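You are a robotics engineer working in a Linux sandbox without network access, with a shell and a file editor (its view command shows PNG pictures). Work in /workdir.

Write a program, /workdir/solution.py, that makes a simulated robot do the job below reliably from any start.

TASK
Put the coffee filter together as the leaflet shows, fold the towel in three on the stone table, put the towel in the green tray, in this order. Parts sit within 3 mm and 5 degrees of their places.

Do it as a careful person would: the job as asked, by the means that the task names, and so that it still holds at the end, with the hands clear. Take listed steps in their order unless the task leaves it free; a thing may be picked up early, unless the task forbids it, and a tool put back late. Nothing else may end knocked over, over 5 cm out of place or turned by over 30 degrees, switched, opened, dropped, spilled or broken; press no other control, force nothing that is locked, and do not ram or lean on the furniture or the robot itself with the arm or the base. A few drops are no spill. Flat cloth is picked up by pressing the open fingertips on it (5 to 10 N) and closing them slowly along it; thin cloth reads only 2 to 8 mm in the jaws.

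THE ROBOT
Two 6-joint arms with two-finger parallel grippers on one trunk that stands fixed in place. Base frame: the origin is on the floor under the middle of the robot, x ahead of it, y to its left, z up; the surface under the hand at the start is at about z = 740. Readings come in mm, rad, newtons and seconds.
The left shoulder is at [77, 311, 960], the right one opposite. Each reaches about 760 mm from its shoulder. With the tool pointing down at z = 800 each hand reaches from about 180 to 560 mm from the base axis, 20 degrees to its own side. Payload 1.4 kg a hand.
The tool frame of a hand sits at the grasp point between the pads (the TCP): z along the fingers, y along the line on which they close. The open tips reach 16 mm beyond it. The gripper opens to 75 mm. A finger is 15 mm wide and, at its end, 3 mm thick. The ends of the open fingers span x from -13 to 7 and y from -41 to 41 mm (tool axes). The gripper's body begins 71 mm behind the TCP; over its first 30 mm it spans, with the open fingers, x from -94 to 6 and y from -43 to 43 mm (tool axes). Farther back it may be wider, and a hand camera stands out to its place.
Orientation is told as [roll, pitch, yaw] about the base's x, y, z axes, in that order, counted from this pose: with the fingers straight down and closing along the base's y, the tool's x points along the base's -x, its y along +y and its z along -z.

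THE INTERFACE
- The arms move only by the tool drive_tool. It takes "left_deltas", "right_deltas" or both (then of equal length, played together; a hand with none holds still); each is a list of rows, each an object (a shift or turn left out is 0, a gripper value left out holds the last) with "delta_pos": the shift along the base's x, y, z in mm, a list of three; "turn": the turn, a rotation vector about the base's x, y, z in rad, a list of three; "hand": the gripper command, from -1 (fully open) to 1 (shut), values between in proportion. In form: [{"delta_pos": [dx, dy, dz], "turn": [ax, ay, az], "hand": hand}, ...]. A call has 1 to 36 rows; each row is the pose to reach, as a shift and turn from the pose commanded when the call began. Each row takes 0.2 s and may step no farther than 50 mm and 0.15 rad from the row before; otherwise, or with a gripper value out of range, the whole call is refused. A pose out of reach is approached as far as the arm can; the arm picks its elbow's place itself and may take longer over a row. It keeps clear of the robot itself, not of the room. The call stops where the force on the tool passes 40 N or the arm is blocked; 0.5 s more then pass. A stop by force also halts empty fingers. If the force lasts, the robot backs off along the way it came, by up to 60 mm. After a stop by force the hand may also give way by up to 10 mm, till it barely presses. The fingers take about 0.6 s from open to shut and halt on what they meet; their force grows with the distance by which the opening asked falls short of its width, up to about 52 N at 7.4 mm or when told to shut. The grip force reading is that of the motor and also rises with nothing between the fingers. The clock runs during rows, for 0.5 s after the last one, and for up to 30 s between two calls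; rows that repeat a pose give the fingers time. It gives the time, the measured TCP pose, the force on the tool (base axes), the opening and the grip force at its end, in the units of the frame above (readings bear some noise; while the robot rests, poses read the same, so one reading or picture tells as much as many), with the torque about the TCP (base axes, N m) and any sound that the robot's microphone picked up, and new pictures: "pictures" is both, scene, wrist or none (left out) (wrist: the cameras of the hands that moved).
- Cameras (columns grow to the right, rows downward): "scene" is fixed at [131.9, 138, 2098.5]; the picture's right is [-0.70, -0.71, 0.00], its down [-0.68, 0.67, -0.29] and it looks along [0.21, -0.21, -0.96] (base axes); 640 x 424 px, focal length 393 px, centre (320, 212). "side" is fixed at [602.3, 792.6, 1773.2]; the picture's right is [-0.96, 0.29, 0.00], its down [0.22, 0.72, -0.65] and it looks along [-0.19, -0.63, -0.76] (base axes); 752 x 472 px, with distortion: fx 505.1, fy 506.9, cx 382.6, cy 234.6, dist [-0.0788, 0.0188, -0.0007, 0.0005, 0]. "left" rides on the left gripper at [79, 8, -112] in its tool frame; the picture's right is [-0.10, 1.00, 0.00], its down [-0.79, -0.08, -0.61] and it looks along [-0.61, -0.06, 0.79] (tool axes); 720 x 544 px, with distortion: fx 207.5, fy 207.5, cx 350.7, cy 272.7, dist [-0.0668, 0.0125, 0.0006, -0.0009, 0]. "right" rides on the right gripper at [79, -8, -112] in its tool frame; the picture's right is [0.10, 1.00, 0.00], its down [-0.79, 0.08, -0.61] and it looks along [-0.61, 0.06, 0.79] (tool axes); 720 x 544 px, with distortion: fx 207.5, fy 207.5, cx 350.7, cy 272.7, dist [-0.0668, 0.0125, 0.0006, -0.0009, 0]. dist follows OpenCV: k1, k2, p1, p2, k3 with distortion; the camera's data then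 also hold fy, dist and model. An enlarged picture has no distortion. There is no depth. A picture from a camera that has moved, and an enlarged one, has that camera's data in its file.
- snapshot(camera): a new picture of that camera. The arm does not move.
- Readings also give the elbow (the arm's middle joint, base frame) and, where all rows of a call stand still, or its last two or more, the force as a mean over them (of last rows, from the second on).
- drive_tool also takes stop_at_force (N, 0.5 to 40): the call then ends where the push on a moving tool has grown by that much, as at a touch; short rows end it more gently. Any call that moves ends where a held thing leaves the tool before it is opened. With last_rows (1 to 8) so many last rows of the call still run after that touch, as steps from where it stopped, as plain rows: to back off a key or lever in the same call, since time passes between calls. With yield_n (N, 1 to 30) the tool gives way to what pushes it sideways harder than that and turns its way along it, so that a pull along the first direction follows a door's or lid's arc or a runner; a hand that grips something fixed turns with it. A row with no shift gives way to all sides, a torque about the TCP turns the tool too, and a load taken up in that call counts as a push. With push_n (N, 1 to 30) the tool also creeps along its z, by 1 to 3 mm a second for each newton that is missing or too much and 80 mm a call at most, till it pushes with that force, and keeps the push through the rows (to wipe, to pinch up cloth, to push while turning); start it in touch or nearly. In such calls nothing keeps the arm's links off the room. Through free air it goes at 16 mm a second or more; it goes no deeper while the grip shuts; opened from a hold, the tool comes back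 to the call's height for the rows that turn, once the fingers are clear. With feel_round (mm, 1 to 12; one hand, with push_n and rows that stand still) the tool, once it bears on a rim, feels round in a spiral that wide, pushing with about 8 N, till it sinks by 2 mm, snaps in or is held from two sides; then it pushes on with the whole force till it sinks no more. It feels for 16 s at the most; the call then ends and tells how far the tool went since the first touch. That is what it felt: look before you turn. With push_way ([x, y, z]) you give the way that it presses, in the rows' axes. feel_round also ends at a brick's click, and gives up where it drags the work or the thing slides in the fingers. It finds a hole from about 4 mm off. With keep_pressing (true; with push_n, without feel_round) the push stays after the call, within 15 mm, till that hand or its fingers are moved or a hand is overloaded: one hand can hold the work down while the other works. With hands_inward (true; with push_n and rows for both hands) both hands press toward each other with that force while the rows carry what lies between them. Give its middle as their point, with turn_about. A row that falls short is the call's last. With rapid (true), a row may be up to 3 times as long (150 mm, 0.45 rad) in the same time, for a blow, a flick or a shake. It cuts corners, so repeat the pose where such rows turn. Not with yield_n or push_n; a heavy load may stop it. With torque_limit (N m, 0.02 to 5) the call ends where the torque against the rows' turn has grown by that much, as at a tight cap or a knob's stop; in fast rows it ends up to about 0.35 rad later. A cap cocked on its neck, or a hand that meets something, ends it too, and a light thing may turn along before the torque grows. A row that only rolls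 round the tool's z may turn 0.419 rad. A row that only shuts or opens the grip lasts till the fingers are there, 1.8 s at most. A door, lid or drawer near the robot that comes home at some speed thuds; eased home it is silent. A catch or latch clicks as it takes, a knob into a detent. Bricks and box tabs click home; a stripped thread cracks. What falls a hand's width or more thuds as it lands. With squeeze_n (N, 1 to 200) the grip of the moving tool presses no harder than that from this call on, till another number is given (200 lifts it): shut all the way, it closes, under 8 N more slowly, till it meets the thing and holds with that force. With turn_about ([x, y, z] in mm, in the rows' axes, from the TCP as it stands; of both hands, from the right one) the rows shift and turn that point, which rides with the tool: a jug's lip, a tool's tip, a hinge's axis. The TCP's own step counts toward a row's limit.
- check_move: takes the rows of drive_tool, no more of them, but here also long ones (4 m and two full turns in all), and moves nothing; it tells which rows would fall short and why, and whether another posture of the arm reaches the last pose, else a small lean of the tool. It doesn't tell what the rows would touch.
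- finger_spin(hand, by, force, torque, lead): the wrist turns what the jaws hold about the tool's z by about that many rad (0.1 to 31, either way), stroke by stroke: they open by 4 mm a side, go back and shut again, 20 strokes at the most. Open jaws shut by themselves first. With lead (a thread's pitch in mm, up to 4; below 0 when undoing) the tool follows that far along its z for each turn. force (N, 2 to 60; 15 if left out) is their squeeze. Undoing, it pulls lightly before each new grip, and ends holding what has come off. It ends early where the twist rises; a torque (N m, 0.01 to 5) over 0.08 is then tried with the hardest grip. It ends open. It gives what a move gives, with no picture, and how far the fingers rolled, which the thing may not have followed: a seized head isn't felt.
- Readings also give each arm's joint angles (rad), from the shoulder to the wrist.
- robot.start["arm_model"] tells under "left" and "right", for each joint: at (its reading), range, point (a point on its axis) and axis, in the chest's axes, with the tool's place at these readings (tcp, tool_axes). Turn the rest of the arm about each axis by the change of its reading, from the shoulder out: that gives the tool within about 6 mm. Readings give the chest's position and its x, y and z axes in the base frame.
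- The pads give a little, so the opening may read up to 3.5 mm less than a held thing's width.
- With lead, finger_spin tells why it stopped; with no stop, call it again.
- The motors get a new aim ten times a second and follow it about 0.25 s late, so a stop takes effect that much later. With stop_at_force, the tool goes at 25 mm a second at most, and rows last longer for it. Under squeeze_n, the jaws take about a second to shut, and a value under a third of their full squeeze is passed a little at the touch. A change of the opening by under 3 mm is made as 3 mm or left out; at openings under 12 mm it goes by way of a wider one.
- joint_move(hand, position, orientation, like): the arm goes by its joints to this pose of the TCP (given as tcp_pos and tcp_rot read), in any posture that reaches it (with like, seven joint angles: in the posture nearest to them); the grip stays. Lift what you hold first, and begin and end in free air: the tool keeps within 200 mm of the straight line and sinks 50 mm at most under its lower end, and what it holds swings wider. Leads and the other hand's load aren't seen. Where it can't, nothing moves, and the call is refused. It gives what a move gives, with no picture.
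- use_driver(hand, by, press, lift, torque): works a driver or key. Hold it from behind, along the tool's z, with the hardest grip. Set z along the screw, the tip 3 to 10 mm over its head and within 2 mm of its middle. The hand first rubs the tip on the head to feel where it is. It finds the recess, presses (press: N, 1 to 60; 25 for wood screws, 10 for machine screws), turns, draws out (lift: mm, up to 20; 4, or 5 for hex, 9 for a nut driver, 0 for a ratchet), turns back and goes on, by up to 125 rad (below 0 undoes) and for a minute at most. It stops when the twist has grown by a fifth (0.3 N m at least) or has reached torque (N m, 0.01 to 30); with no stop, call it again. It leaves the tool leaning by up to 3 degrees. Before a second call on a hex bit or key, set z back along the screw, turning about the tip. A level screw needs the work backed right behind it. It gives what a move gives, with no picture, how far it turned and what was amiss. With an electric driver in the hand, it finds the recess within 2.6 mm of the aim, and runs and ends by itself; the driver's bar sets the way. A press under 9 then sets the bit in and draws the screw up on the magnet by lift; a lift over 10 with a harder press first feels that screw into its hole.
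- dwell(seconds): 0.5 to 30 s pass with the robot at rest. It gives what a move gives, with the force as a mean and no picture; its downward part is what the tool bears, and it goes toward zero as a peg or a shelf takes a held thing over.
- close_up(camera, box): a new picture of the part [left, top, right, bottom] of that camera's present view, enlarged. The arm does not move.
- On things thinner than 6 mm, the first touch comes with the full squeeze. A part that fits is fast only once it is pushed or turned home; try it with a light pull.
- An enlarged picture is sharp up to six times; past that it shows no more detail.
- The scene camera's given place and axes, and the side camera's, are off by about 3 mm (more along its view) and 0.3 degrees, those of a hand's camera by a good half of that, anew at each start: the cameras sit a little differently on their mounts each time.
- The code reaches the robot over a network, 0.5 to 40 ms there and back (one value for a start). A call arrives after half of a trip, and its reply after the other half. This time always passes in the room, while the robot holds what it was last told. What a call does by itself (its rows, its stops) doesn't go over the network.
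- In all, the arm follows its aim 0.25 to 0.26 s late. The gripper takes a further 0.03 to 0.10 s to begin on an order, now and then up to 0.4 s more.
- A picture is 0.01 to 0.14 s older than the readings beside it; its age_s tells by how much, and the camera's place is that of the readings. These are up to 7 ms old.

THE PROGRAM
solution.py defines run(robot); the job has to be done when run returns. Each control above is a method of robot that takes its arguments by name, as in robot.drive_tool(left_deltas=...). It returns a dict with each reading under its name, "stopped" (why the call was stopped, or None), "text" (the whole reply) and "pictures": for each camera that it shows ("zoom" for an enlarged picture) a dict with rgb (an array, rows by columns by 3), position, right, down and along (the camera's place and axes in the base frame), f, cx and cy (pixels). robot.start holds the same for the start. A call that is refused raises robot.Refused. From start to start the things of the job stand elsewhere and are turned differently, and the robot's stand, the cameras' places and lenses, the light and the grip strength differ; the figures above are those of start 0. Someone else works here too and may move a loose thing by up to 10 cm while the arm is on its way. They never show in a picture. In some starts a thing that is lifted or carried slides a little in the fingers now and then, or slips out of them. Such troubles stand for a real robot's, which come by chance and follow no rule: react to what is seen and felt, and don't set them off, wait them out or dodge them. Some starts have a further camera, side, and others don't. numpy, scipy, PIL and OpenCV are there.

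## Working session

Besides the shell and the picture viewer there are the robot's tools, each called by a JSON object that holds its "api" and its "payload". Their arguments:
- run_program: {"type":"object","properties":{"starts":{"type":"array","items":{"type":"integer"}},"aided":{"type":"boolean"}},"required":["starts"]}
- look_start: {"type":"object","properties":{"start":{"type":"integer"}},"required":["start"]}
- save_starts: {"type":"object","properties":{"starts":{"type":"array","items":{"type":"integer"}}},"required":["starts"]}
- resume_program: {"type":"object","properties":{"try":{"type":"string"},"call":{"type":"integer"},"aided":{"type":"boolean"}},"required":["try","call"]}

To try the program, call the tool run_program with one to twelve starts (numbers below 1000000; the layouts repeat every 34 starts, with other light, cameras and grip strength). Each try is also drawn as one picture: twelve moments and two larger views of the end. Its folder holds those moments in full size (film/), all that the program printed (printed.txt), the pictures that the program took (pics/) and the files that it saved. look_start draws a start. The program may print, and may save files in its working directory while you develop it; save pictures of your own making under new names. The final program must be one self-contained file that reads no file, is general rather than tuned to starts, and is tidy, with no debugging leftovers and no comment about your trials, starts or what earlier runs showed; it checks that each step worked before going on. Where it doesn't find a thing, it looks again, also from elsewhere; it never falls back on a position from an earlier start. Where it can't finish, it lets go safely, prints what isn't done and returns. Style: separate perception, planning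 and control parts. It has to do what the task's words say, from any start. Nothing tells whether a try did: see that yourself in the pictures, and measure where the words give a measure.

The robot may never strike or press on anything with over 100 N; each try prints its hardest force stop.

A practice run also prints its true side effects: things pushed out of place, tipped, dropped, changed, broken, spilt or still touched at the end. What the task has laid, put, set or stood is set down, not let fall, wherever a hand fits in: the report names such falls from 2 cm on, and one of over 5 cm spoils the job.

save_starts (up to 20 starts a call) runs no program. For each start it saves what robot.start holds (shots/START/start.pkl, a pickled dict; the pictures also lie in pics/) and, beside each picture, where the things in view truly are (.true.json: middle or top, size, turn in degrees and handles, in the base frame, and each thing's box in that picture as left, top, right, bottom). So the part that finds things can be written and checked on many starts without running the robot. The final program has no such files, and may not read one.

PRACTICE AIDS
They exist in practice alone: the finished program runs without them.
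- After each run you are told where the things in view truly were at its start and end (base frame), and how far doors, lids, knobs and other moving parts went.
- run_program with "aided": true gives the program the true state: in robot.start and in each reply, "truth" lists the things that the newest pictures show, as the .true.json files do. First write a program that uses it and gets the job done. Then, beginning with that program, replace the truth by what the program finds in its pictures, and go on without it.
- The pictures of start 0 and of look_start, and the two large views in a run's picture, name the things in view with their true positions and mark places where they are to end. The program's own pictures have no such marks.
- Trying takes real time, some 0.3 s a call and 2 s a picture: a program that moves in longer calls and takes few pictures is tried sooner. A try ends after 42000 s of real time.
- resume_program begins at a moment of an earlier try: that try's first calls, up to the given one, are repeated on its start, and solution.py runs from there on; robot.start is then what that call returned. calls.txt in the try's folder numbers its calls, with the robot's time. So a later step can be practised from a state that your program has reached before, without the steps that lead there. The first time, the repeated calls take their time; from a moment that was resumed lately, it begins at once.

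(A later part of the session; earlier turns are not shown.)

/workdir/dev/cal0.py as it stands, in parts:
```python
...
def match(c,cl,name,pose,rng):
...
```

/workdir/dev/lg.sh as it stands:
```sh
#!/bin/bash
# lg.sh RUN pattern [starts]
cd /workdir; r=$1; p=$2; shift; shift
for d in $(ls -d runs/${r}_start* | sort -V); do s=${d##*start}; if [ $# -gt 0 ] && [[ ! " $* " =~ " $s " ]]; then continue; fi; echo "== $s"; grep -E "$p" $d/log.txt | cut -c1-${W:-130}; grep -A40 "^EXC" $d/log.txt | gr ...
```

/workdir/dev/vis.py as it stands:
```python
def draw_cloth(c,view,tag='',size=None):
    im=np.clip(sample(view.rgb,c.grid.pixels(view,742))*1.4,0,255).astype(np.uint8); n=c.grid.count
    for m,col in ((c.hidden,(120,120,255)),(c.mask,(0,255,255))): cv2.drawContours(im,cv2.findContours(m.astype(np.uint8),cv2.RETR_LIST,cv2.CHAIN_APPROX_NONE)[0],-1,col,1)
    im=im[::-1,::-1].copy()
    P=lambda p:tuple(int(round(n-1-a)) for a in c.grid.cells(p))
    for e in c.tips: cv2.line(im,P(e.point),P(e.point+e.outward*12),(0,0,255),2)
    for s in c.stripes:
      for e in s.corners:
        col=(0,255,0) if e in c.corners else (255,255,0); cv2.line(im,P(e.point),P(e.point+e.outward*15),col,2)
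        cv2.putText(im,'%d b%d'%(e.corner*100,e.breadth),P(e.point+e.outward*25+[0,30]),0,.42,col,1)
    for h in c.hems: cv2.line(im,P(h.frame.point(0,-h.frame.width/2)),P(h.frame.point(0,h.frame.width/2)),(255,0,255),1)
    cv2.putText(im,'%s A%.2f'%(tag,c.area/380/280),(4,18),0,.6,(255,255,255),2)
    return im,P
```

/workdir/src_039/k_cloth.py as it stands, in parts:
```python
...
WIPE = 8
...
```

```bash
cd /workdir; for s in 270 116 238 240 242 244 246 248 250 265 267 269; do echo $s $(stat -c '%y' runs/068_start$s/cal.pkl | cut -c12-19) $(stat -c '%y' runs/068_start$s/log.txt | cut -c12-19) $(stat -c '%z' runs/068_start$s/log.txt | cut -c12-19); done; stat -c '%y' solution.py; for s in 1001 1002 1007 1012; do stat -c '%y %z' runs/058_start$s/calls.txt; tail -1 runs/058_start$s/calls.txt; done; uptime; nproc
```

```text
270 14:03:47 16:22:11 16:22:11
116 14:04:25 15:26:50 15:26:50
238 14:03:44 14:28:49 14:28:49
240 14:04:17 14:30:01 14:30:01
242 14:04:00 15:26:22 15:26:22
244 14:04:02 14:37:22 14:37:22
246 14:04:26 14:38:03 14:38:03
248 14:04:27 15:17:53 15:17:53
250 14:04:25 15:12:48 15:12:48
265 14:04:01 14:28:14 14:28:14
267 14:03:47 14:20:27 14:20:27
269 14:04:26 14:36:29 14:36:29
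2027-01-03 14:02:10.396505505 +0000
1970-01-01 00:00:00.000000000 +0000 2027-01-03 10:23:53.412026821 +0000
501 677.4 s drive_tool
1970-01-01 00:00:00.000000000 +0000 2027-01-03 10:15:06.132007549 +0000
375 478.2 s drive_tool
1970-01-01 00:00:00.000000000 +0000 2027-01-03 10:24:14.864027605 +0000
518 745.5 s drive_tool
1970-01-01 00:00:00.000000000 +0000 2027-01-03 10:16:57.452011618 +0000
393 504.8 s drive_tool
 19:54:56 up 12:02,  0 users,  load average: 0.00, 0.01, 0.00
2
```

```bash
cd /workdir/dev; W=170 ./lg.sh 068 '^(TROUBLE|PACKET|LIFTED|DRAWN|FILTERFAIL|DONE|EXC|Not done)' 238 240 244 246 248 250 265 267 269; for s in $(seq 1001 1012); do tail -1 ../runs/058_start$s/calls.txt; done
```

```text
== 238
PACKET #527 t649 flaw 10 true [ 7 14  4  3] hems 260 281 287 x 138 out 426 at [ 56 370] z 4
PACKET #543 t673 flaw 11 true [ 7 14  4  3] hems 260 281 287 x 139 out 162 at [ -3 182] z 4
LIFTED [2.8, 3.2]
DRAWN inset 28 [2.8, 3.1] True
PACKET #566 t710 flaw 20 true [ 7 12  4  4] hems 264 281 290 x 148 out -9 at [ 5 -6] z 8
PACKET #580 t733 flaw 24 true [ 9 13  4  5] hems 261 280 290 x 152 out -12 at [ 5 -1] z 7
DONE t739 towel 456
== 240
PACKET #503 t608 flaw 15 true [10  1  7 10] hems 270 275 296 x 143 out 409 at [-53 350] z 17
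PACKET #519 t634 flaw 15 true [10  1  7 10] hems 270 275 296 x 143 out 163 at [  4 184] z 17
LIFTED [2.0, 2.9]
LIFTED [2.0, 2.9]
PACKET #539 t668 flaw 22 true [13  5  5 13] hems 270 277 295 x 146 out 158 at [ 11 171] z 22
PACKET #555 t691 flaw 21 true [13  5  5 13] hems 270 277 295 x 146 out 175 at [  0 191] z 22
LIFTED [5.8, 2.9]
DRAWN inset 32 [5.8, 2.7] True
PACKET #578 t727 flaw 25 true [14  3  5 15] hems 275 277 299 x 153 out -8 at [11 -3] z 23
PACKET #594 t753 flaw 26 true [14  2  5 15] hems 274 277 297 x 154 out -9 at [11  0] z 23
DONE t760 towel 455
== 244
PACKET #431 t532 flaw 11 true [ 5 10  1  9] hems 265 272 288 x 140 out 394 at [ 16 329] z 11
PACKET #447 t556 flaw 11 true [ 5 10  1  9] hems 265 272 288 x 140 out 154 at [  0 175] z 11
LIFTED [2.5, 2.2]
LIFTED [2.5, 2.2]
PACKET #468 t590 flaw 14 true [ 1 16  4 14] hems 265 273 285 x 142 out 151 at [  2 169] z 1
PACKET #484 t612 flaw 13 true [ 1 16  4 14] hems 265 273 284 x 141 out 171 at [  5 189] z 1
LIFTED [11.2, 2.6]
LIFTED [11.2, 2.6]
PACKET #504 t646 flaw 16 true [ 4 19  6 13] hems 266 272 284 x 144 out 162 at [  6 183] z 3
LIFTED [11.7, 3.2]
LIFTED [11.7, 3.2]
PACKET #525 t681 flaw 18 true [ 2 18  3 16] hems 264 268 284 x 146 out 160 at [ 10 176] z 2
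PACKET #541 t703 flaw 18 true [ 2 18  3 16] hems 264 268 286 x 146 out 169 at [  2 187] z 2
LIFTED [11.3, 3.7]
DRAWN inset 48 [11.2, 3.7] True
PACKET #674 t927 flaw 9 true [6 6 4 6] hems 270 286 286 x 130 out 345 at [-28 288] z 10
PACKET #690 t953 flaw 9 true [6 6 4 6] hems 270 286 286 x 130 out 153 at [  7 178] z 10
LIFTED [2.8, 3.4]
DRAWN inset 15 [2.8, 3.5] True
PACKET #717 t993 flaw 13 true [2 8 8 6] hems 273 285 298 x 138 out -16 at [ 2 -1] z 15
PACKET #738 t1027 flaw 13 true [1 9 7 6] hems 271 284 298 x 138 out 327 at [149 263] z 15
DONE t1032 towel 739
== 246
PACKET #450 t564 flaw 9 true [4 7 4 5] hems 277 279 290 x 138 out 323 at [ 11 264] z 26
PACKET #466 t589 flaw 8 true [4 7 4 5] hems 277 279 290 x 136 out 160 at [ -1 183] z 26
LIFTED [2.9, 2.5]
DRAWN inset 24 [2.9, 2.5] True
PACKET #488 t627 flaw 33 true [ 9 19 24 12] hems 277 276 304 x 161 out -4 at [12 -1] z 24
PACKET #646 t921 flaw 3 true [1 4 3 1] hems 278 283 288 x 130 out 345 at [  0 289] z 16
PACKET #662 t945 flaw 3 true [1 4 3 1] hems 278 283 289 x 130 out 157 at [  3 182] z 16
LIFTED [2.5, 2.5]
DRAWN inset 17 [2.5, 2.2] True
PACKET #685 t982 flaw 17 true [1 7 7 1] hems 278 281 286 x 145 out -12 at [15  0] z 22
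PACKET #705 t1016 flaw 15 true [2 9 9 1] hems 275 282 283 x 143 out -10 at [14  7] z 21
DONE t1021 towel 775
== 248
PACKET #389 t473 flaw 20 true [20 28 18 11] hems 247 281 297 x 148 out 421 at [-82 360] z 15
PACKET #406 t501 flaw 21 true [20 28 18 11] hems 247 281 297 x 149 out 181 at [  7 192] z 15
LIFTED [3.0, 11.3]
LIFTED [3.0, 11.3]
PACKET #427 t535 flaw 35 true [21 25 16 14] hems 250 284 290 x 157 out 181 at [  8 189] z 10
PACKET #580 t801 flaw 18 true [15 31 15  8] hems 244 276 298 x 146 out 420 at [-88 355] z 12
PACKET #597 t829 flaw 18 true [15 31 15  8] hems 244 276 299 x 146 out 177 at [  6 190] z 12
LIFTED [1.4, 2.2]
LIFTED [1.4, 2.2]
PACKET #618 t864 flaw 38 true [29 34 18 19] hems 236 279 302 x 165 out 182 at [ -4 177] z 13
PACKET #918 t1404 flaw 23 true [37 50 13 36] hems 204 256 279 x 148 out 343 at [-70 304] z 21
PACKET #935 t1432 flaw 21 true [37 50 13 36] hems 204 256 278 x 148 out 169 at [  4 185] z 21
LIFTED [2.2, 2.7]
LIFTED [2.2, 2.7]
PACKET #956 t1467 flaw 24 true [32 49  3 39] hems 208 257 284 x 150 out 164 at [  3 178] z 20
PACKET #970 t1487 flaw 23 true [32 49  3 39] hems 208 257 284 x 150 out 178 at [  0 193] z 20
LIFTED [1.9, 1.6]
LIFTED [1.9, 1.6]
PACKET #991 t1522 flaw 22 true [32 46 12 38] hems 211 245 269 x 146 out 174 at [ -2 190] z 18
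LIFTED [2.4, 2.4]
DRAWN inset 53 [2.4, 2.4] True
PACKET #1014 t1565 flaw 144 true [81 64  7 65] hems 203 268 286 x 272 out 99 at [25 12] z 37
PACKET #1170 t1820 flaw 13 true [18 20  3 13] hems 244 275 294 x 138 out 397 at [-87 336] z 16
PACKET #1187 t1849 flaw 14 true [18 20  3 13] hems 244 275 294 x 140 out 165 at [  2 180] z 16
LIFTED [2.2, 2.2]
LIFTED [2.2, 2.2]
PACKET #1208 t1883 flaw 13 true [17 27  7 11] hems 235 276 291 x 139 out 154 at [ -1 177] z 15
LIFTED [2.7, 3.8]
DRAWN inset 40 [2.7, 3.5] True
PACKET #1231 t1921 flaw 12 true [15 22  7  3] hems 242 283 294 x 140 out -10 at [-9 -4] z 18
PACKET #1252 t1958 flaw 15 true [15 23  7  3] hems 241 282 294 x 142 out -11 at [-6 -2] z 18
DONE t1964 towel 1729
== 250
PACKET #985 t1596 flaw 11 true [12 23  7 26] hems 266 269 289 x 133 out 306 at [ 61 249] z 11
PACKET #1001 t1624 flaw 11 true [12 23  7 26] hems 266 269 289 x 133 out 152 at [ -6 175] z 11
LIFTED [2.6, 2.9]
DRAWN inset 22 [2.6, 2.9] True
PACKET #1024 t1661 flaw 9 true [ 3 13 10  5] hems 272 280 285 x 137 out -13 at [ 3 -1] z 20
PACKET #1040 t1688 flaw 9 true [ 4 10  7  4] hems 271 280 285 x 137 out -18 at [4 2] z 20
DONE t1694 towel 1478
== 265
PACKET #526 t657 flaw 23 true [ 8 47  1 43] hems 230 245 292 x 145 out 339 at [-45 281] z 4
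PACKET #542 t685 flaw 27 true [ 8 47  1 43] hems 230 245 292 x 143 out 173 at [ -1 189] z 4
LIFTED [3.0, 3.9]
DRAWN inset 33 [3.0, 3.9] True
PACKET #565 t722 flaw 19 true [ 7 48  5 41] hems 229 242 289 x 143 out -4 at [-15 -12] z 7
PACKET #585 t759 flaw 19 true [ 7 46  5 39] hems 231 243 289 x 143 out 312 at [156 255] z 7
DONE t764 towel 435
== 267
PACKET #360 t448 flaw 8 true [ 1 15  5  8] hems 268 275 288 x 135 out 388 at [-64 330] z 11
PACKET #377 t476 flaw 7 true [ 1 15  5  8] hems 268 275 288 x 135 out 158 at [  5 180] z 11
LIFTED [2.8, 2.5]
DRAWN inset 23 [2.8, 2.5] True
PACKET #400 t514 flaw 18 true [8 7 1 7] hems 277 274 291 x 146 out -6 at [ 1 -1] z 15
PACKET #417 t542 flaw 21 true [7 7 1 8] hems 275 274 289 x 149 out -9 at [4 0] z 15
DONE t548 towel 292
== 269
PACKET #516 t684 flaw 18 true [ 5 14  9 12] hems 271 279 303 x 136 out 350 at [-41 287] z 17
PACKET #532 t711 flaw 20 true [ 5 14  9 12] hems 271 279 305 x 136 out 164 at [  0 185] z 17
LIFTED [13.6, 3.0]
LIFTED [13.4, 3.0]
PACKET #553 t744 flaw 17 true [ 2 11 10  6] hems 271 282 299 x 145 out 160 at [  9 177] z 13
LIFTED [2.0, 2.6]
LIFTED [2.0, 2.6]
PACKET #574 t779 flaw 20 true [ 5 14 10  5] hems 262 280 285 x 148 out 156 at [ 10 176] z 24
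PACKET #590 t801 flaw 20 true [ 5 14 10  5] hems 262 280 286 x 148 out 176 at [  0 192] z 24
LIFTED [10.2, 3.0]
LIFTED [10.0, 3.0]
PACKET #611 t834 flaw 28 true [ 5 15 19 12] hems 274 280 282 x 156 out 171 at [ -8 180] z 9
LIFTED [3.6, 4.4]
DRAWN inset 60 [3.6, 4.4] True
PACKET #634 t872 flaw 22 true [ 6 13 13 11] hems 272 280 299 x 150 out -5 at [-11  -6] z 14
PACKET #650 t898 flaw 26 true [ 6 13 13 11] hems 272 280 299 x 154 out -2 at [-14  -5] z 13
DONE t905 towel 667
501 677.4 s drive_tool
375 478.2 s drive_tool
763 1159.0 s drive_tool
693 1038.0 s drive_tool
450 616.1 s drive_tool
470 690.6 s drive_tool
518 745.5 s drive_tool
515 752.7 s drive_tool
792 967.3 s drive_tool
423 559.5 s drive_tool
639 855.6 s drive_tool
393 504.8 s drive_tool
```

```bash
cd /workdir/dev; cat tops.sh pick.py; ./tops.sh 068 8 200 242; W=170 ./lg.sh 068 '^(PINCH|LIFTED|DRAWN|WIPE|SPREAD|HANG)' 242
```

```text
#!/bin/bash
# tops.sh RUN cols width : one row of top views per start
cd /workdir; python3 - "$@" <<'P'
import sys,glob,cv2,numpy as np
run,cols,W=sys.argv[1],int(sys.argv[2]),int(sys.argv[3]); rows=[]; sel=sys.argv[4:]
for d in sorted(glob.glob(f'runs/{run}_start*')):
    if sel and d.split('start')[1] not in sel: continue
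    ims=[cv2.resize(cv2.imread(f),(W,W),interpolation=cv2.INTER_AREA) for f in sorted(glob.glob(d+'/top_*.png'))]
    if not ims: continue
    ims+=[ims[0]*0]*(-len(ims)%cols); rows+=[np.hstack(ims[i:i+cols]) for i in range(0,len(ims),cols)]
cv2.imwrite('dev/m.png',np.vstack(rows))
P
import sys,cv2,numpy as np,glob
run,cols,W=sys.argv[1],int(sys.argv[2]),int(sys.argv[3]); ims=[]
for a in sys.argv[4:]:
    s,ns=a.split(':')
    for f in (sorted(glob.glob(f'/workdir/runs/{run}_start{s}/top_*.png')) if ns=='*' else [f'/workdir/runs/{run}_start{s}/top_%03d.png'%int(n) for n in ns.split(',')]): ims.append(cv2.resize(cv2.imread(f),(W,W),interpolation=cv2.INTER_AREA))
ims+=[ims[0]*0]*(-len(ims)%cols); cv2.imwrite('/workdir/dev/m.png',np.vstack([np.hstack(ims[i:i+cols]) for i in range(0,len(ims),cols)]))
== 242
PINCH #306 left tip V- b32 w62 op 3.2 tilt 0.25 err [-0.2 -1.6  1.8]
HANG #310 est 235 true 262 {'left': (3, 45, 2.9)}
PINCH #320 right flat V- b70 w36 op 2.4 tilt 0.13 err [1.1 7.6 6.7]
HANG #324 est 448 true 459 {'right': (2, 19, 2.4)}
PINCH #332 left tip V- b40 w48 op 2.1 tilt 0.12 err [ 1.1 -1.3  2. ]
SPREAD #340 368 431 {'left': (0, 19, 2.0), 'right': (2, 17, 2.4)} [(413, 0.3), (436, 1.0)] hang 211 of 282
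PINCH #351 left flat V- b62 w36 op 2.2 tilt 0.10 err [-1.8  2.6  4.3]
SPREAD #358 195 226 {'left': (3, 21, 2.9), 'right': (2, 20, 2.4)} [(213, 2.8), (231, 3.7)] hang 344 of 404
PINCH #370 left end V- b40 w48 op 1.8 tilt 0.13 err [ 0.7 -4.9  2.2]
SPREAD #386 195 450 {'left': (0, 18, 1.8), 'right': (2, 19, 2.4)} [(434, 1.5), (455, 1.4)] hang 197 of 404
PINCH #397 right end V- b60 w48 op 4.8 tilt 0.13 err [1.2 0.1 5.6]
SPREAD #405 195 232 {'left': (0, 19, 1.8), 'right': (1, 20, 2.7)} [(229, 3.0), (237, 7.4)] hang 366 of 406
WIPE #420 turn_back [1.8, 2.7] span 231 hem before 232 after 250 z [2 3]
PINCH #427 right flat V- b55 w36 op 2.7 tilt 0.18 err [4.1 3.6 0.1]
PINCH #427 left flat V- b55 w36 op 2.2 tilt 0.19 err [ 5.3 -4.2 -0.7]
SPREAD #436 216 259 {'left': (3, 7, 2.2), 'right': (2, 17, 2.7)} [(256, 0.8), (264, 2.3)] hang 355 of 404
WIPE #451 fold [2.4, 2.7] span 260 hem before 255 after 277 z [9 3]
PINCH #477 left tip V- b55 w50 op 2.2 tilt 0.29 err [ 7.7 -7.8  3. ]
PINCH #477 right tip V- b55 w50 op 5.2 tilt 0.26 err [2.5 2.7 4.8]
LIFTED [2.2, 2.7]
LIFTED [2.2, 2.7]
WIPE #489 draw [2.2, 2.7] span 216 hem before 222 after 269 z [21  2]
PINCH #498 left tip V- b55 w50 op 4.8 tilt 0.26 err [ 2.4 -2.1  2.9]
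PINCH #498 right tip V- b55 w50 op 4.3 tilt 0.28 err [8.2 5.2 5.3]
LIFTED [2.7, 2.5]
DRAWN inset 27 [2.7, 2.5] True
WIPE #512 draw [2.7, 2.5] span 208 hem before 211 after 277 z [21  5]
PINCH #535 right flat V- b42 w36 op 2.1 tilt 0.13 err [-1.3 10.3  8.6]
HANG #539 est 463 true 432 {'right': (2, 24, 2.1)}
PINCH #547 left tip V- b33 w62 op 3.9 tilt 0.10 err [-1.  -1.4  1.6]
SPREAD #552 370 348 {'left': (1, 35, 4.1), 'right': (2, 24, 2.2)} [(353, 5.9)] hang 136 of 283
PINCH #562 left end V- b49 w48 op 2.4 tilt 0.11 err [-2.5  1.2  1.4]
SPREAD #574 195 350 {'left': (1, 60, 2.0), 'right': (2, 23, 2.2)} [(336, 0.7), (355, 3.3)] hang 199 of 404
HANG #585 est 366 true 358 {'left': (1, 57, 2.0), 'right': (2, 248, 0.8)}
PINCH #592 right tip V- b18 w62 op 2.2 tilt 0.10 err [0.7 1.9 1.3]
SPREAD #600 286 363 {'left': (1, 83, 2.2), 'right': (3, 26, 2.4)} [(352, 3.0), (368, 4.3)] hang 174 of 406
HANG #611 est 393 true 346 {'right': (3, 24, 2.4)}
PINCH #620 left tip V- b36 w48 op 4.3 tilt 0.13 err [2.9 0.4 3.3]
SPREAD #626 313 344 {'left': (1, 75, 3.6), 'right': (3, 27, 2.4)} [(330, 2.0), (349, 3.2)] hang 184 of 322
PINCH #637 left flat V- b50 w36 op 0.0 tilt 0.11 err [1.4 9.1 2. ]
PINCH #642 left flat V- b50 w36 op 2.1 tilt 0.10 err [ 0.9 12.3  2.8]
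SPREAD #653 195 315 {'left': (0, 8, 2.0), 'right': (3, 26, 2.2)} [(310, 1.0), (320, 4.3)] hang 240 of 407
PINCH #663 right flat V- b53 w36 op 2.7 tilt 0.09 err [-3.2 -6.7  2.2]
SPREAD #679 195 446 {'left': (0, 7, 2.0), 'right': (2, 13, 3.1)} [(430, 1.5), (451, 3.6)] hang 151 of 405
PINCH #689 right flat V- b49 w36 op 2.1 tilt 0.28 err [ 5.7 -2.9  4.6]
SPREAD #696 195 224 {'left': (0, 13, 2.0), 'right': (1, 7, 2.0)} [(218, 0.8), (229, 3.4)] hang 364 of 405
PINCH #708 right flat V- b46 w36 op 3.5 tilt 0.13 err [0.1 0.  1.5]
SPREAD #724 195 447 {'left': (0, 9, 2.0), 'right': (2, 20, 2.0)} [(432, 1.8), (452, 1.3)] hang 143 of 405
PINCH #734 left end V- b50 w48 op 2.0 tilt 0.09 err [-2.6  3.7  2. ]
SPREAD #746 195 342 {'left': (1, 31, 2.1), 'right': (2, 21, 2.0)} [(331, 1.8), (347, 4.1)] hang 200 of 404
HANG #757 est 499 true 456 {'right': (2, 21, 2.0)}
PINCH #765 left tip V- b30 w62 op 4.2 tilt 0.11 err [ 0.7 -1.5  1.7]
SPREAD #772 370 403 {'left': (0, 24, 4.2), 'right': (2, 20, 2.0)} [(389, 1.7), (408, 3.3)] hang 143 of 281
PINCH #784 right end V- b56 w48 op 2.7 tilt 0.39 err [9.  5.1 6.8]
SPREAD #789 195 195 {'left': (0, 24, 5.0), 'right': (1, 27, 2.7)} [(169, 9.6)] hang 287 of 403
PINCH #801 right end V- b40 w48 op 2.7 tilt 0.10 err [-1.4 -1.5  2. ]
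SPREAD #817 195 442 {'left': (0, 30, 3.9), 'right': (2, 17, 3.9)} [(426, 2.0), (447, 4.7)] hang 146 of 407
PINCH #828 right flat V- b46 w36 op 2.0 tilt 0.34 err [6.3 0.9 4.7]
SPREAD #835 195 211 {'left': (0, 31, 3.6), 'right': (1, 18, 2.0)} [(210, 2.5), (216, 7.2)] hang 346 of 404
WIPE #850 turn_back [3.8, 2.0] span 209 hem before 205 after 267 z [4 5]
PINCH #856 right flat V- b46 w36 op 2.0 tilt 0.11 err [ 0.5 -2.6  1.9]
HANG #860 est 489 true 459 {'right': (2, 20, 2.0)}
PINCH #868 left tip V- b16 w62 op 2.7 tilt 0.11 err [ 2.3 -1.5  1.7]
SPREAD #876 370 425 {'left': (0, 44, 3.1), 'right': (2, 21, 2.0)} [(411, 2.3), (430, 3.7)] hang 150 of 282
HANG #890 est 370 true 353 {'left': (0, 32, 2.9)}
PINCH #897 right tip V- b43 w48 op 2.0 tilt 0.13 err [-0.7  3.8  2.2]
SPREAD #907 290 413 {'left': (0, 40, 3.5), 'right': (2, 19, 2.1)} [(399, 2.8), (418, 5.8)] hang 141 of 404
PINCH #918 right end V- b56 w48 op 2.0 tilt 0.24 err [ 5.3 -0.6  3.4]
SPREAD #924 195 198 {'left': (0, 41, 3.8), 'right': (1, 21, 2.0)} [(194, 2.3), (203, 5.4)] hang 330 of 405
HANG #939 est 421 true 346 {'left': (0, 32, 2.9)}
PINCH #947 right tip V- b42 w48 op 2.0 tilt 0.12 err [-1.4  3.5  1.5]
SPREAD #955 341 425 {'left': (0, 44, 2.9), 'right': (2, 20, 2.0)} [(409, 1.9), (430, 3.0)] hang 153 of 299
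PINCH #968 right end V- b57 w48 op 2.9 tilt 0.29 err [7.6 5.7 2.8]
SPREAD #973 195 195 {'left': (0, 43, 2.9), 'right': (1, 26, 2.9)} [(178, 5.5)] hang 319 of 409
PINCH #987 right end V- b56 w48 op 7.8 tilt 0.11 err [-1.9 -5.9  1.8]
SPREAD #999 195 349 {'left': (0, 40, 2.9), 'right': (2, 80, 1.3)} [(334, 1.6), (354, 3.5)] hang 140 of 406
HANG #1010 est 349 true 348 {'left': (1, 327, 1.0), 'right': (2, 71, 1.3)}
PINCH #1021 left tip V- b46 w48 op 6.6 tilt 0.16 err [  2.2 -10.6   4.5]
HANG #1025 est 363 true 313 {'left': (0, 76, 3.6)}
PINCH #1033 right tip V- b24 w62 op 3.2 tilt 0.10 err [-0.6 -1.1  0.6]
SPREAD #1039 283 290 {'left': (0, 68, 3.9), 'right': (2, 19, 3.6)} [(281, 2.2), (295, 3.4)] hang 139 of 407
HANG #1050 est 369 true 370 {'right': (2, 15, 3.2)}
PINCH #1058 left tip V- b30 w62 op 4.3 tilt 0.10 err [-0.9  1.7 -0. ]
SPREAD #1066 289 372 {'left': (0, 34, 4.3), 'right': (2, 19, 3.6)} [(357, 2.5), (377, 3.5)] hang 160 of 406
PINCH #1078 left end V- b52 w48 op 2.0 tilt 0.10 err [-4.4 -0.5  6.1]
SPREAD #1088 195 297 {'left': (1, 35, 2.0), 'right': (2, 18, 3.4)} [(288, 1.8), (302, 3.4)] hang 186 of 407
HANG #1099 est 396 true 394 {'left': (1, 29, 2.0)}
PINCH #1107 right tip V- b47 w48 op 10.4 tilt 0.12 err [0.6 1.7 2. ]
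SPREAD #1116 316 425 {'left': (1, 34, 2.0), 'right': (3, 43, 10.4)} [(409, 0.9), (430, 2.4)] hang 195 of 318
PINCH #1126 left flat V- b51 w36 op 2.1 tilt 0.27 err [3.5 2.7 4.6]
SPREAD #1134 195 246 {'left': (2, 31, 2.0), 'right': (3, 38, 2.2)} [(233, 1.9), (251, 3.5)] hang 324 of 409
WIPE #1149 turn_back [2.0, 2.2] span 247 hem before 252 after 243 z [11  2]
PINCH #1156 left end V- b55 w48 op 3.4 tilt 0.13 err [ 2.2 -1.5  2. ]
PINCH #1156 right flat V- b55 w36 op 2.9 tilt 0.13 err [2.5 0.1 2.3]
SPREAD #1163 209 231 {'left': (1, 28, 2.1), 'right': (0, 21, 2.5)} [(229, 2.4), (236, 4.5)] hang 334 of 405
WIPE #1178 turn_back [2.0, 2.5] span 229 hem before 229 after 249 z [11  2]
PINCH #1184 left flat V- b55 w36 op 2.5 tilt 0.12 err [ 2.8 -1.1  0.6]
PINCH #1184 right end V- b55 w48 op 2.9 tilt 0.13 err [0.6 5.5 2.4]
SPREAD #1193 212 244 {'left': (2, 33, 2.4), 'right': (3, 28, 2.9)} [(247, 2.4), (249, 5.7)] hang 340 of 408
WIPE #1208 fold [2.4, 2.8] span 244 hem before 236 after 256 z [32 26]
PINCH #1233 left tip V- b55 w50 op 2.2 tilt 0.27 err [ 2.8 -5.9  2.7]
PINCH #1233 right tip V- b55 w50 op 5.0 tilt 0.26 err [0.5 4.7 3.1]
LIFTED [2.4, 5.0]
DRAWN inset 42 [2.4, 4.9] True
WIPE #1247 draw [2.4, 4.9] span 223 hem before 196 after 240 z [28 30]
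```

View /workdir/dev/m.png

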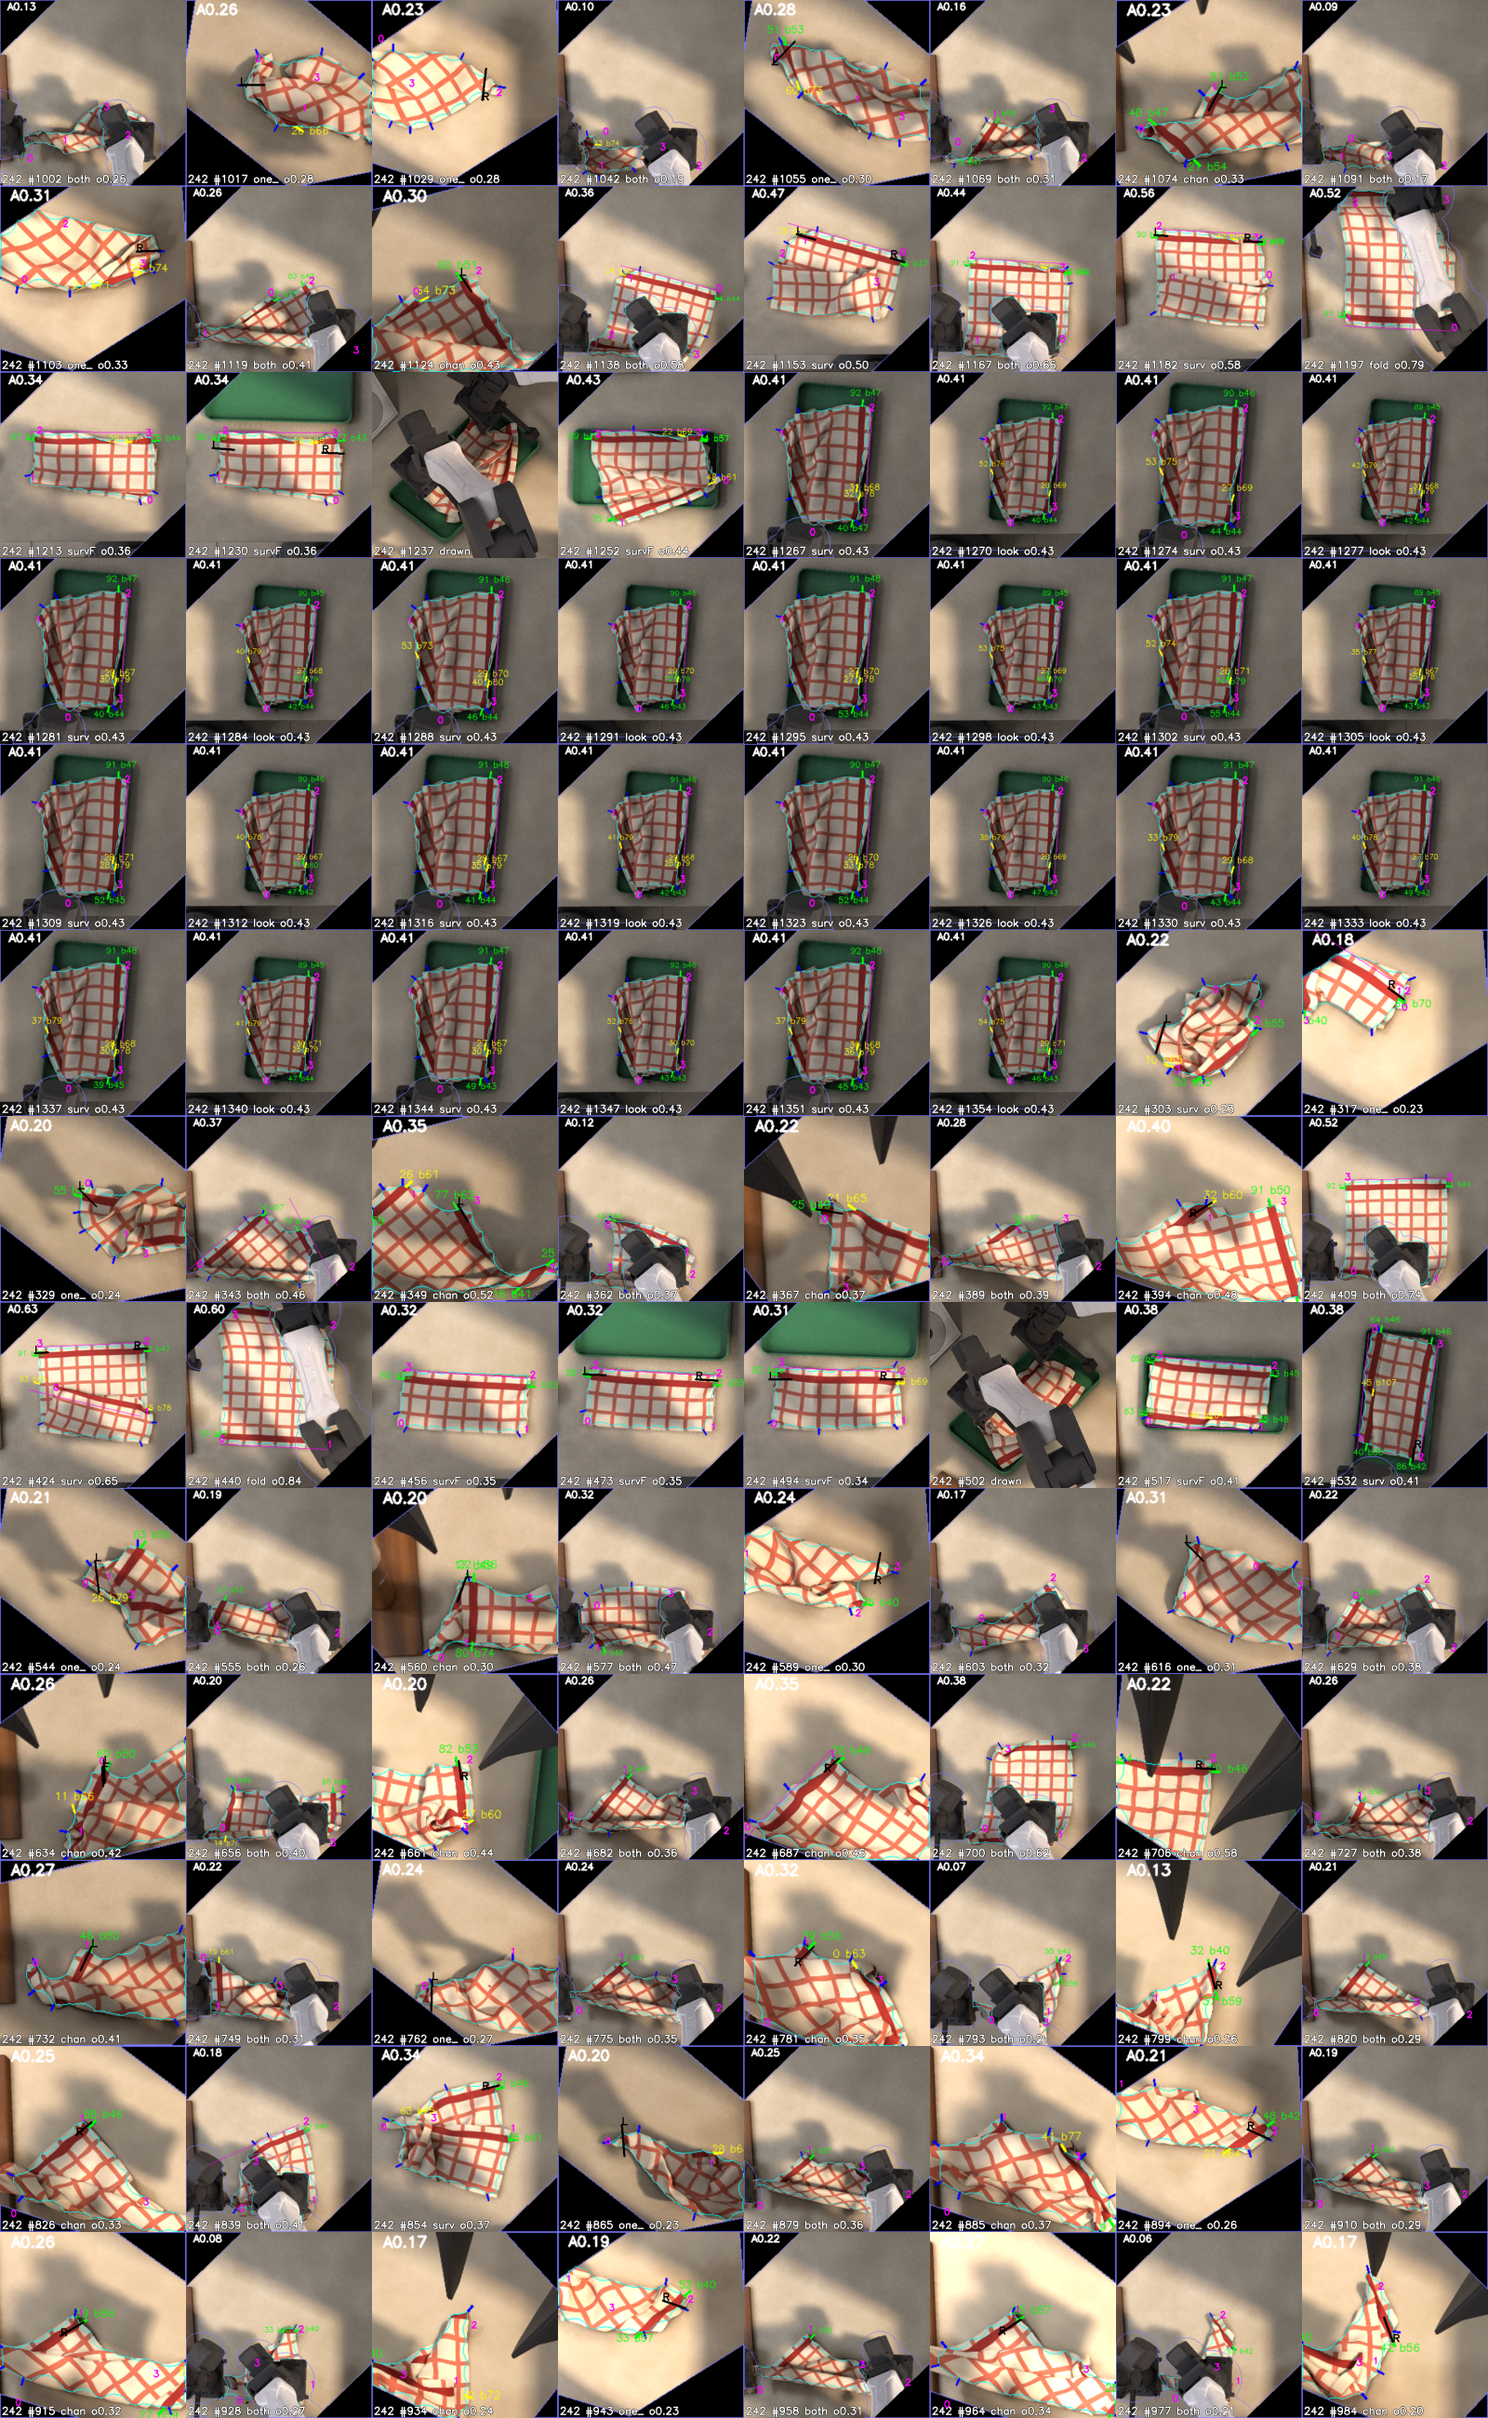

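```bash
cd /workdir; for f in fb_plan_towel.py k_cloth.py m_towel_job.py e_towel.py; do diff src_058/$f src/$f | grep -E '^<' | cut -c1-140; done | head -150
```

```text
<         return {side: [stance(lane.point(along, aside + arm.sign * span / 2), z, lane.angle)
<     def find_lane(self):
<         """The roomiest strip for the towel; its middle is where the far edge is to lie."""
<         table, tray, board, lanes = self.room.table, self.room.tray, self.room.board, []
<             lane.width = 2 * min(tray.distance(points).min() + 12, board.distance(points).min() - 12)
<             if lane.width > TOWEL_WIDTH + 20:
<                 lanes.append((min(lane.width, 400) - drawback - max(lane.middle[0] - 575, 0), lane))
<         span = NARROW
<         places = (45, 0, HEM_HANG_Z, span), (10, 0, TABLE_Z, span + 40), (-2 * THIRD, 0, TABLE_Z, span)
<         for _, lane in sorted(lanes, key=by_worth, reverse=True)[:150]:
<             if self.fits(self.abreast(places, lane)):
<                 return lane
<         raise Failure("there is no free place on the table that both hands reach")
<                     - max(far - 520, 0) / 200 + 0.2 * (side == "left")
<         return {side: [stance(goal, TABLE_Z + 14, self.lane.angle)]}
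<                     ways[side].append(stance(xy, level + u * (z - level), yaw, (1 - u) * start[4]))
<             yield self.abreast([(far, aside, TABLE_Z + depth + 20, span),
<                                 (near, aside, TABLE_Z + max(depth - 270, low), span)])
<         """Ways that lay the towel away from the robot, hanging by a short edge."""
<         for length, near in itertools.product((360, 330, 300), range(-300, -149, 20)):
<             yield self.abreast([(near, 0, HEM_HANG_Z + 15, span), (near + length, 0, TABLE_Z + 110, span)])
<     @staticmethod
<     def zigzag(hem, span):
<         return {side: [stance(frame.point(along, sign * span / 2), TABLE_Z + height, wrap(frame.angle))
<             yield {side: [np.r_[stances[side][:3], self.lane.angle + lean, -lean]] for side, lean in zip(SIDES, leans)}
<     def asides(self, side):
<         """Places over the robot's stand where a hand is swung outward, farther out of the scene camera's view."""
<                 for swing in (1.4, 1.1, 0.8, 0.25))
<         """Where one hand can let the towel hang, and where to it then draws it, away from the other hand."""
<             lines.append((2 * min(space, 100) - max(reach - 470, 0) - 20 * abs(angle - 2.1), first, last))
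<         raise Failure("there is no room to draw the towel out")
<             ways[side] = [stance(first + share * (last - first), TABLE_Z + height, pinch.yaw, (1 - share) * pinch.roll)
<                           for share, height in ((0.04, 40), (0.25, 54), (0.75, 48), (1.0, 16))]
<     def slide(self, way):
<         """Take the tray by its rim with the right hand and slide it along a way; tells whether it came along."""
<         self.carry({"right": approach}, (45.0, 35.0), {"right": width})
<             if not self.carry({"right": way[:1]}, 10.0, stop_at_force=14.0):
<             self.rig.stand({"right": [0.0] * 2}, squeeze_n=35.0)
<             lifted = [at_height(place, place[2] + 2) for place in way]
<             return bool(self.holding(["right"]) and self.carry({"right": lifted}, 25.0) and self.holding(["right"]))
<         self.home, self.errand = bench.slab("tray"), None
<                      lambda xy: behind_arms(arms, view.position, xy))
<             self.planner = TowelPlanner(self.bench.room, self.rig)
<             if cloth and cloth.tips:
<         self.go(self.planner.asides(side), best_tilt=0.35)
<         if self.folded and not views[-1].is_whole():
<         lane, hands = self.planner.lane, self.hands
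<         hands.carry({side: [stance(lane.point(along, lane.local(hands.tip(side))[1]), TABLE_Z + height, lane.angle)
<         if self.errand and not lies_at(planner.room.tray, self.errand.home, 15):
<             if not self.slide_tray(self.errand.home):
<                 raise Failure("the hand has no room to slide the tray back")
<             return False
<         self.folded = self.folded and self.is_neat(cloth)
<             self.errand, self.planner = None, TowelPlanner(self.bench.room, self.rig)
<         first, last = planner.tail_line(side)
<         self.rig.stand({other: [0.0]})
<         view = self.rig.close_up(other, around(hands.tip(side) - [0, 0, 300], 190))
<         length = float(np.clip(hang_length(view, hands.tip(side), self.bench.table_colours[other]) - 20, 200, 430))
<     def slide_tray(self, goal):
<         """Slide the tray to a place, or look for it if it stays behind; tells whether there is a way to that place."""
<         way = self.errand.way(self.planner, goal)
<         if way and self.hands.slide(way):
<         elif way:
<         return way is not None
<             self.home = self.home if lies_at(tray, self.home, 25) else tray
<             self.errand = TrayErrand(self.home, packet)
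<         dock = self.errand.dock(packet, planner.room)
<             self.folded = planner.room.tray_space(dock.outline()).min() > 0 and self.slide_tray(dock)
```

```bash
cd /workdir; cat > /tmp/st.py <<'E'
import glob,re,collections
for run in ['052','053','054','055','056','057','068']:
    rows=[]
    for d in sorted(glob.glob(f'runs/{run}_start*')):
        try: L=[l for l in open(d+'/log.txt') if re.match('PACKET|LIFTED|DRAWN|WIPE #\d+ fold',l)]
        except: continue
        s=''
        for i,l in enumerate(L):
            if l.startswith('WIPE'): s+=' |'
            elif l.startswith('PACKET'):
                f=re.search(r'flaw (\S+)',l)[1]
                if i==0 or not L[i-1].startswith('PACKET'): s+=' '+f
            elif l.startswith('LIFTED') and not L[i-1].startswith('LIFTED'): s+=' L'+l[7:].strip().replace(' ','')
            elif l.startswith('DRAWN'): s+='D'+l.split()[2]
        if s: print(d[5:],s)
E
python3 /tmp/st.py | cut -c1-250
```

```text
052_start143  | 60 | 13 L[2.5,2.7]D16 22
052_start160  | 13 L[1.5,2.2] 14 L[2.6,3.3]D43 76 | 21 L[3.1,3.7]D38 24
052_start161  | 6 L[3.5,3.4]D19 3
052_start162  | 16 L[2.7,2.9]D30 23 | 29 | 18 L[2.5,2.0] 24 | 9 L[3.2,3.6]D18 21
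052_start163  | 17 L[2.8,2.7]D36 32
052_start164  | 5 L[5.9,2.7]D20 54 | 16 L[2.9,2.9]D34 26
052_start165  | 8 L[3.1,2.5]D23 25 | 4 L[2.8,7.0]D16 22
052_start166  | 29 | 7 L[3.1,3.1]D15 9
052_start167  | 49 | 9 L[3.2,3.2]D26 6 | 6 L[2.9,3.4]D15 9
052_start169  | 5 L[2.6,1.8] 6 L[3.6,2.8]D28 15
052_start170  | 11 | 5 | 4 L[2.9,3.2]D15 8
052_start40  | 23 L[2.7,2.0] 29 L[5.5,2.3]D61 82 | 40 | 28 L[2.7,3.5]D23 22 | 14 | 11 L[3.1,3.1]D27 19
053_start161  6 L[6.9,10.4]D19 86
054_start161  6 L[3.5,11.6]D21 107
055_start161  6 L[6.3,12.0]D21 139
056_start161  6 L[2.2,3.2]D18 37
057_start172  | 5 L[2.6,2.9]D20 15
057_start173  | 18 L[3.0,11.2] 21 L[3.3,11.5] 22 L[3.0,10.7] 21 L[3.3,2.5]D39 24
057_start174  | 8 L[3.3,3.0]D21 18
057_start175  | 21 L[3.2,2.9]D38 109 | 10 L[3.0,2.9]D20 12
057_start176  | 19 L[3.1,2.8]D37 17
057_start177  | 17 L[5.1,2.5]D19 19
057_start178  | 13 L[2.7,2.4]D18 11
057_start179  | 14 L[2.7,3.1]D31 13
057_start180  | 19 L[3.1,2.9]D19 24
057_start181  | 19 L[3.6,3.4]D19 14
057_start182  | 9 L[2.7,2.9]D17 16
068_start116  | 33 | 29 L[2.1,3.4] 31 L[3.1,3.1]D30 52
068_start238  | 10 L[2.8,3.2]D28 20
068_start240  | 15 L[2.0,2.9] 22 L[5.8,2.9]D32 25
068_start242  | 3 L[2.2,2.7] 8 L[2.7,2.5]D27 34 | 23 L[2.4,5.0]D42 97
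068_start244  | 11 L[2.5,2.2] 14 L[11.2,2.6] 16 L[11.7,3.2] 18 L[11.3,3.7]D48 | 9 L[2.8,3.4]D15 13
068_start246  | 9 L[2.9,2.5]D24 33 | 3 L[2.5,2.5]D17 17
068_start248  | 20 L[3.0,11.3] 35 | 18 L[1.4,2.2] 38 | 23 L[2.2,2.7] 24 L[1.9,1.6] 22 L[2.4,2.4]D53 144 | 13 L[2.2,2.2] 13 L[2.7,3.8]D40 12
068_start250  | 11 L[2.6,2.9]D22 9
068_start265  | 23 L[3.0,3.9]D33 19
068_start267  | 8 L[2.8,2.5]D23 18
068_start269  | 18 L[13.6,3.0] 17 L[2.0,2.6] 20 L[10.2,3.0] 28 L[3.6,4.4]D60 22/tmp/st.py:5: SyntaxWarning: invalid escape sequence '\d'
  try: L=[l for l in open(d+'/log.txt') if re.match('PACKET|LIFTED|DRAWN|WIPE #\d+ fold',l)]
```

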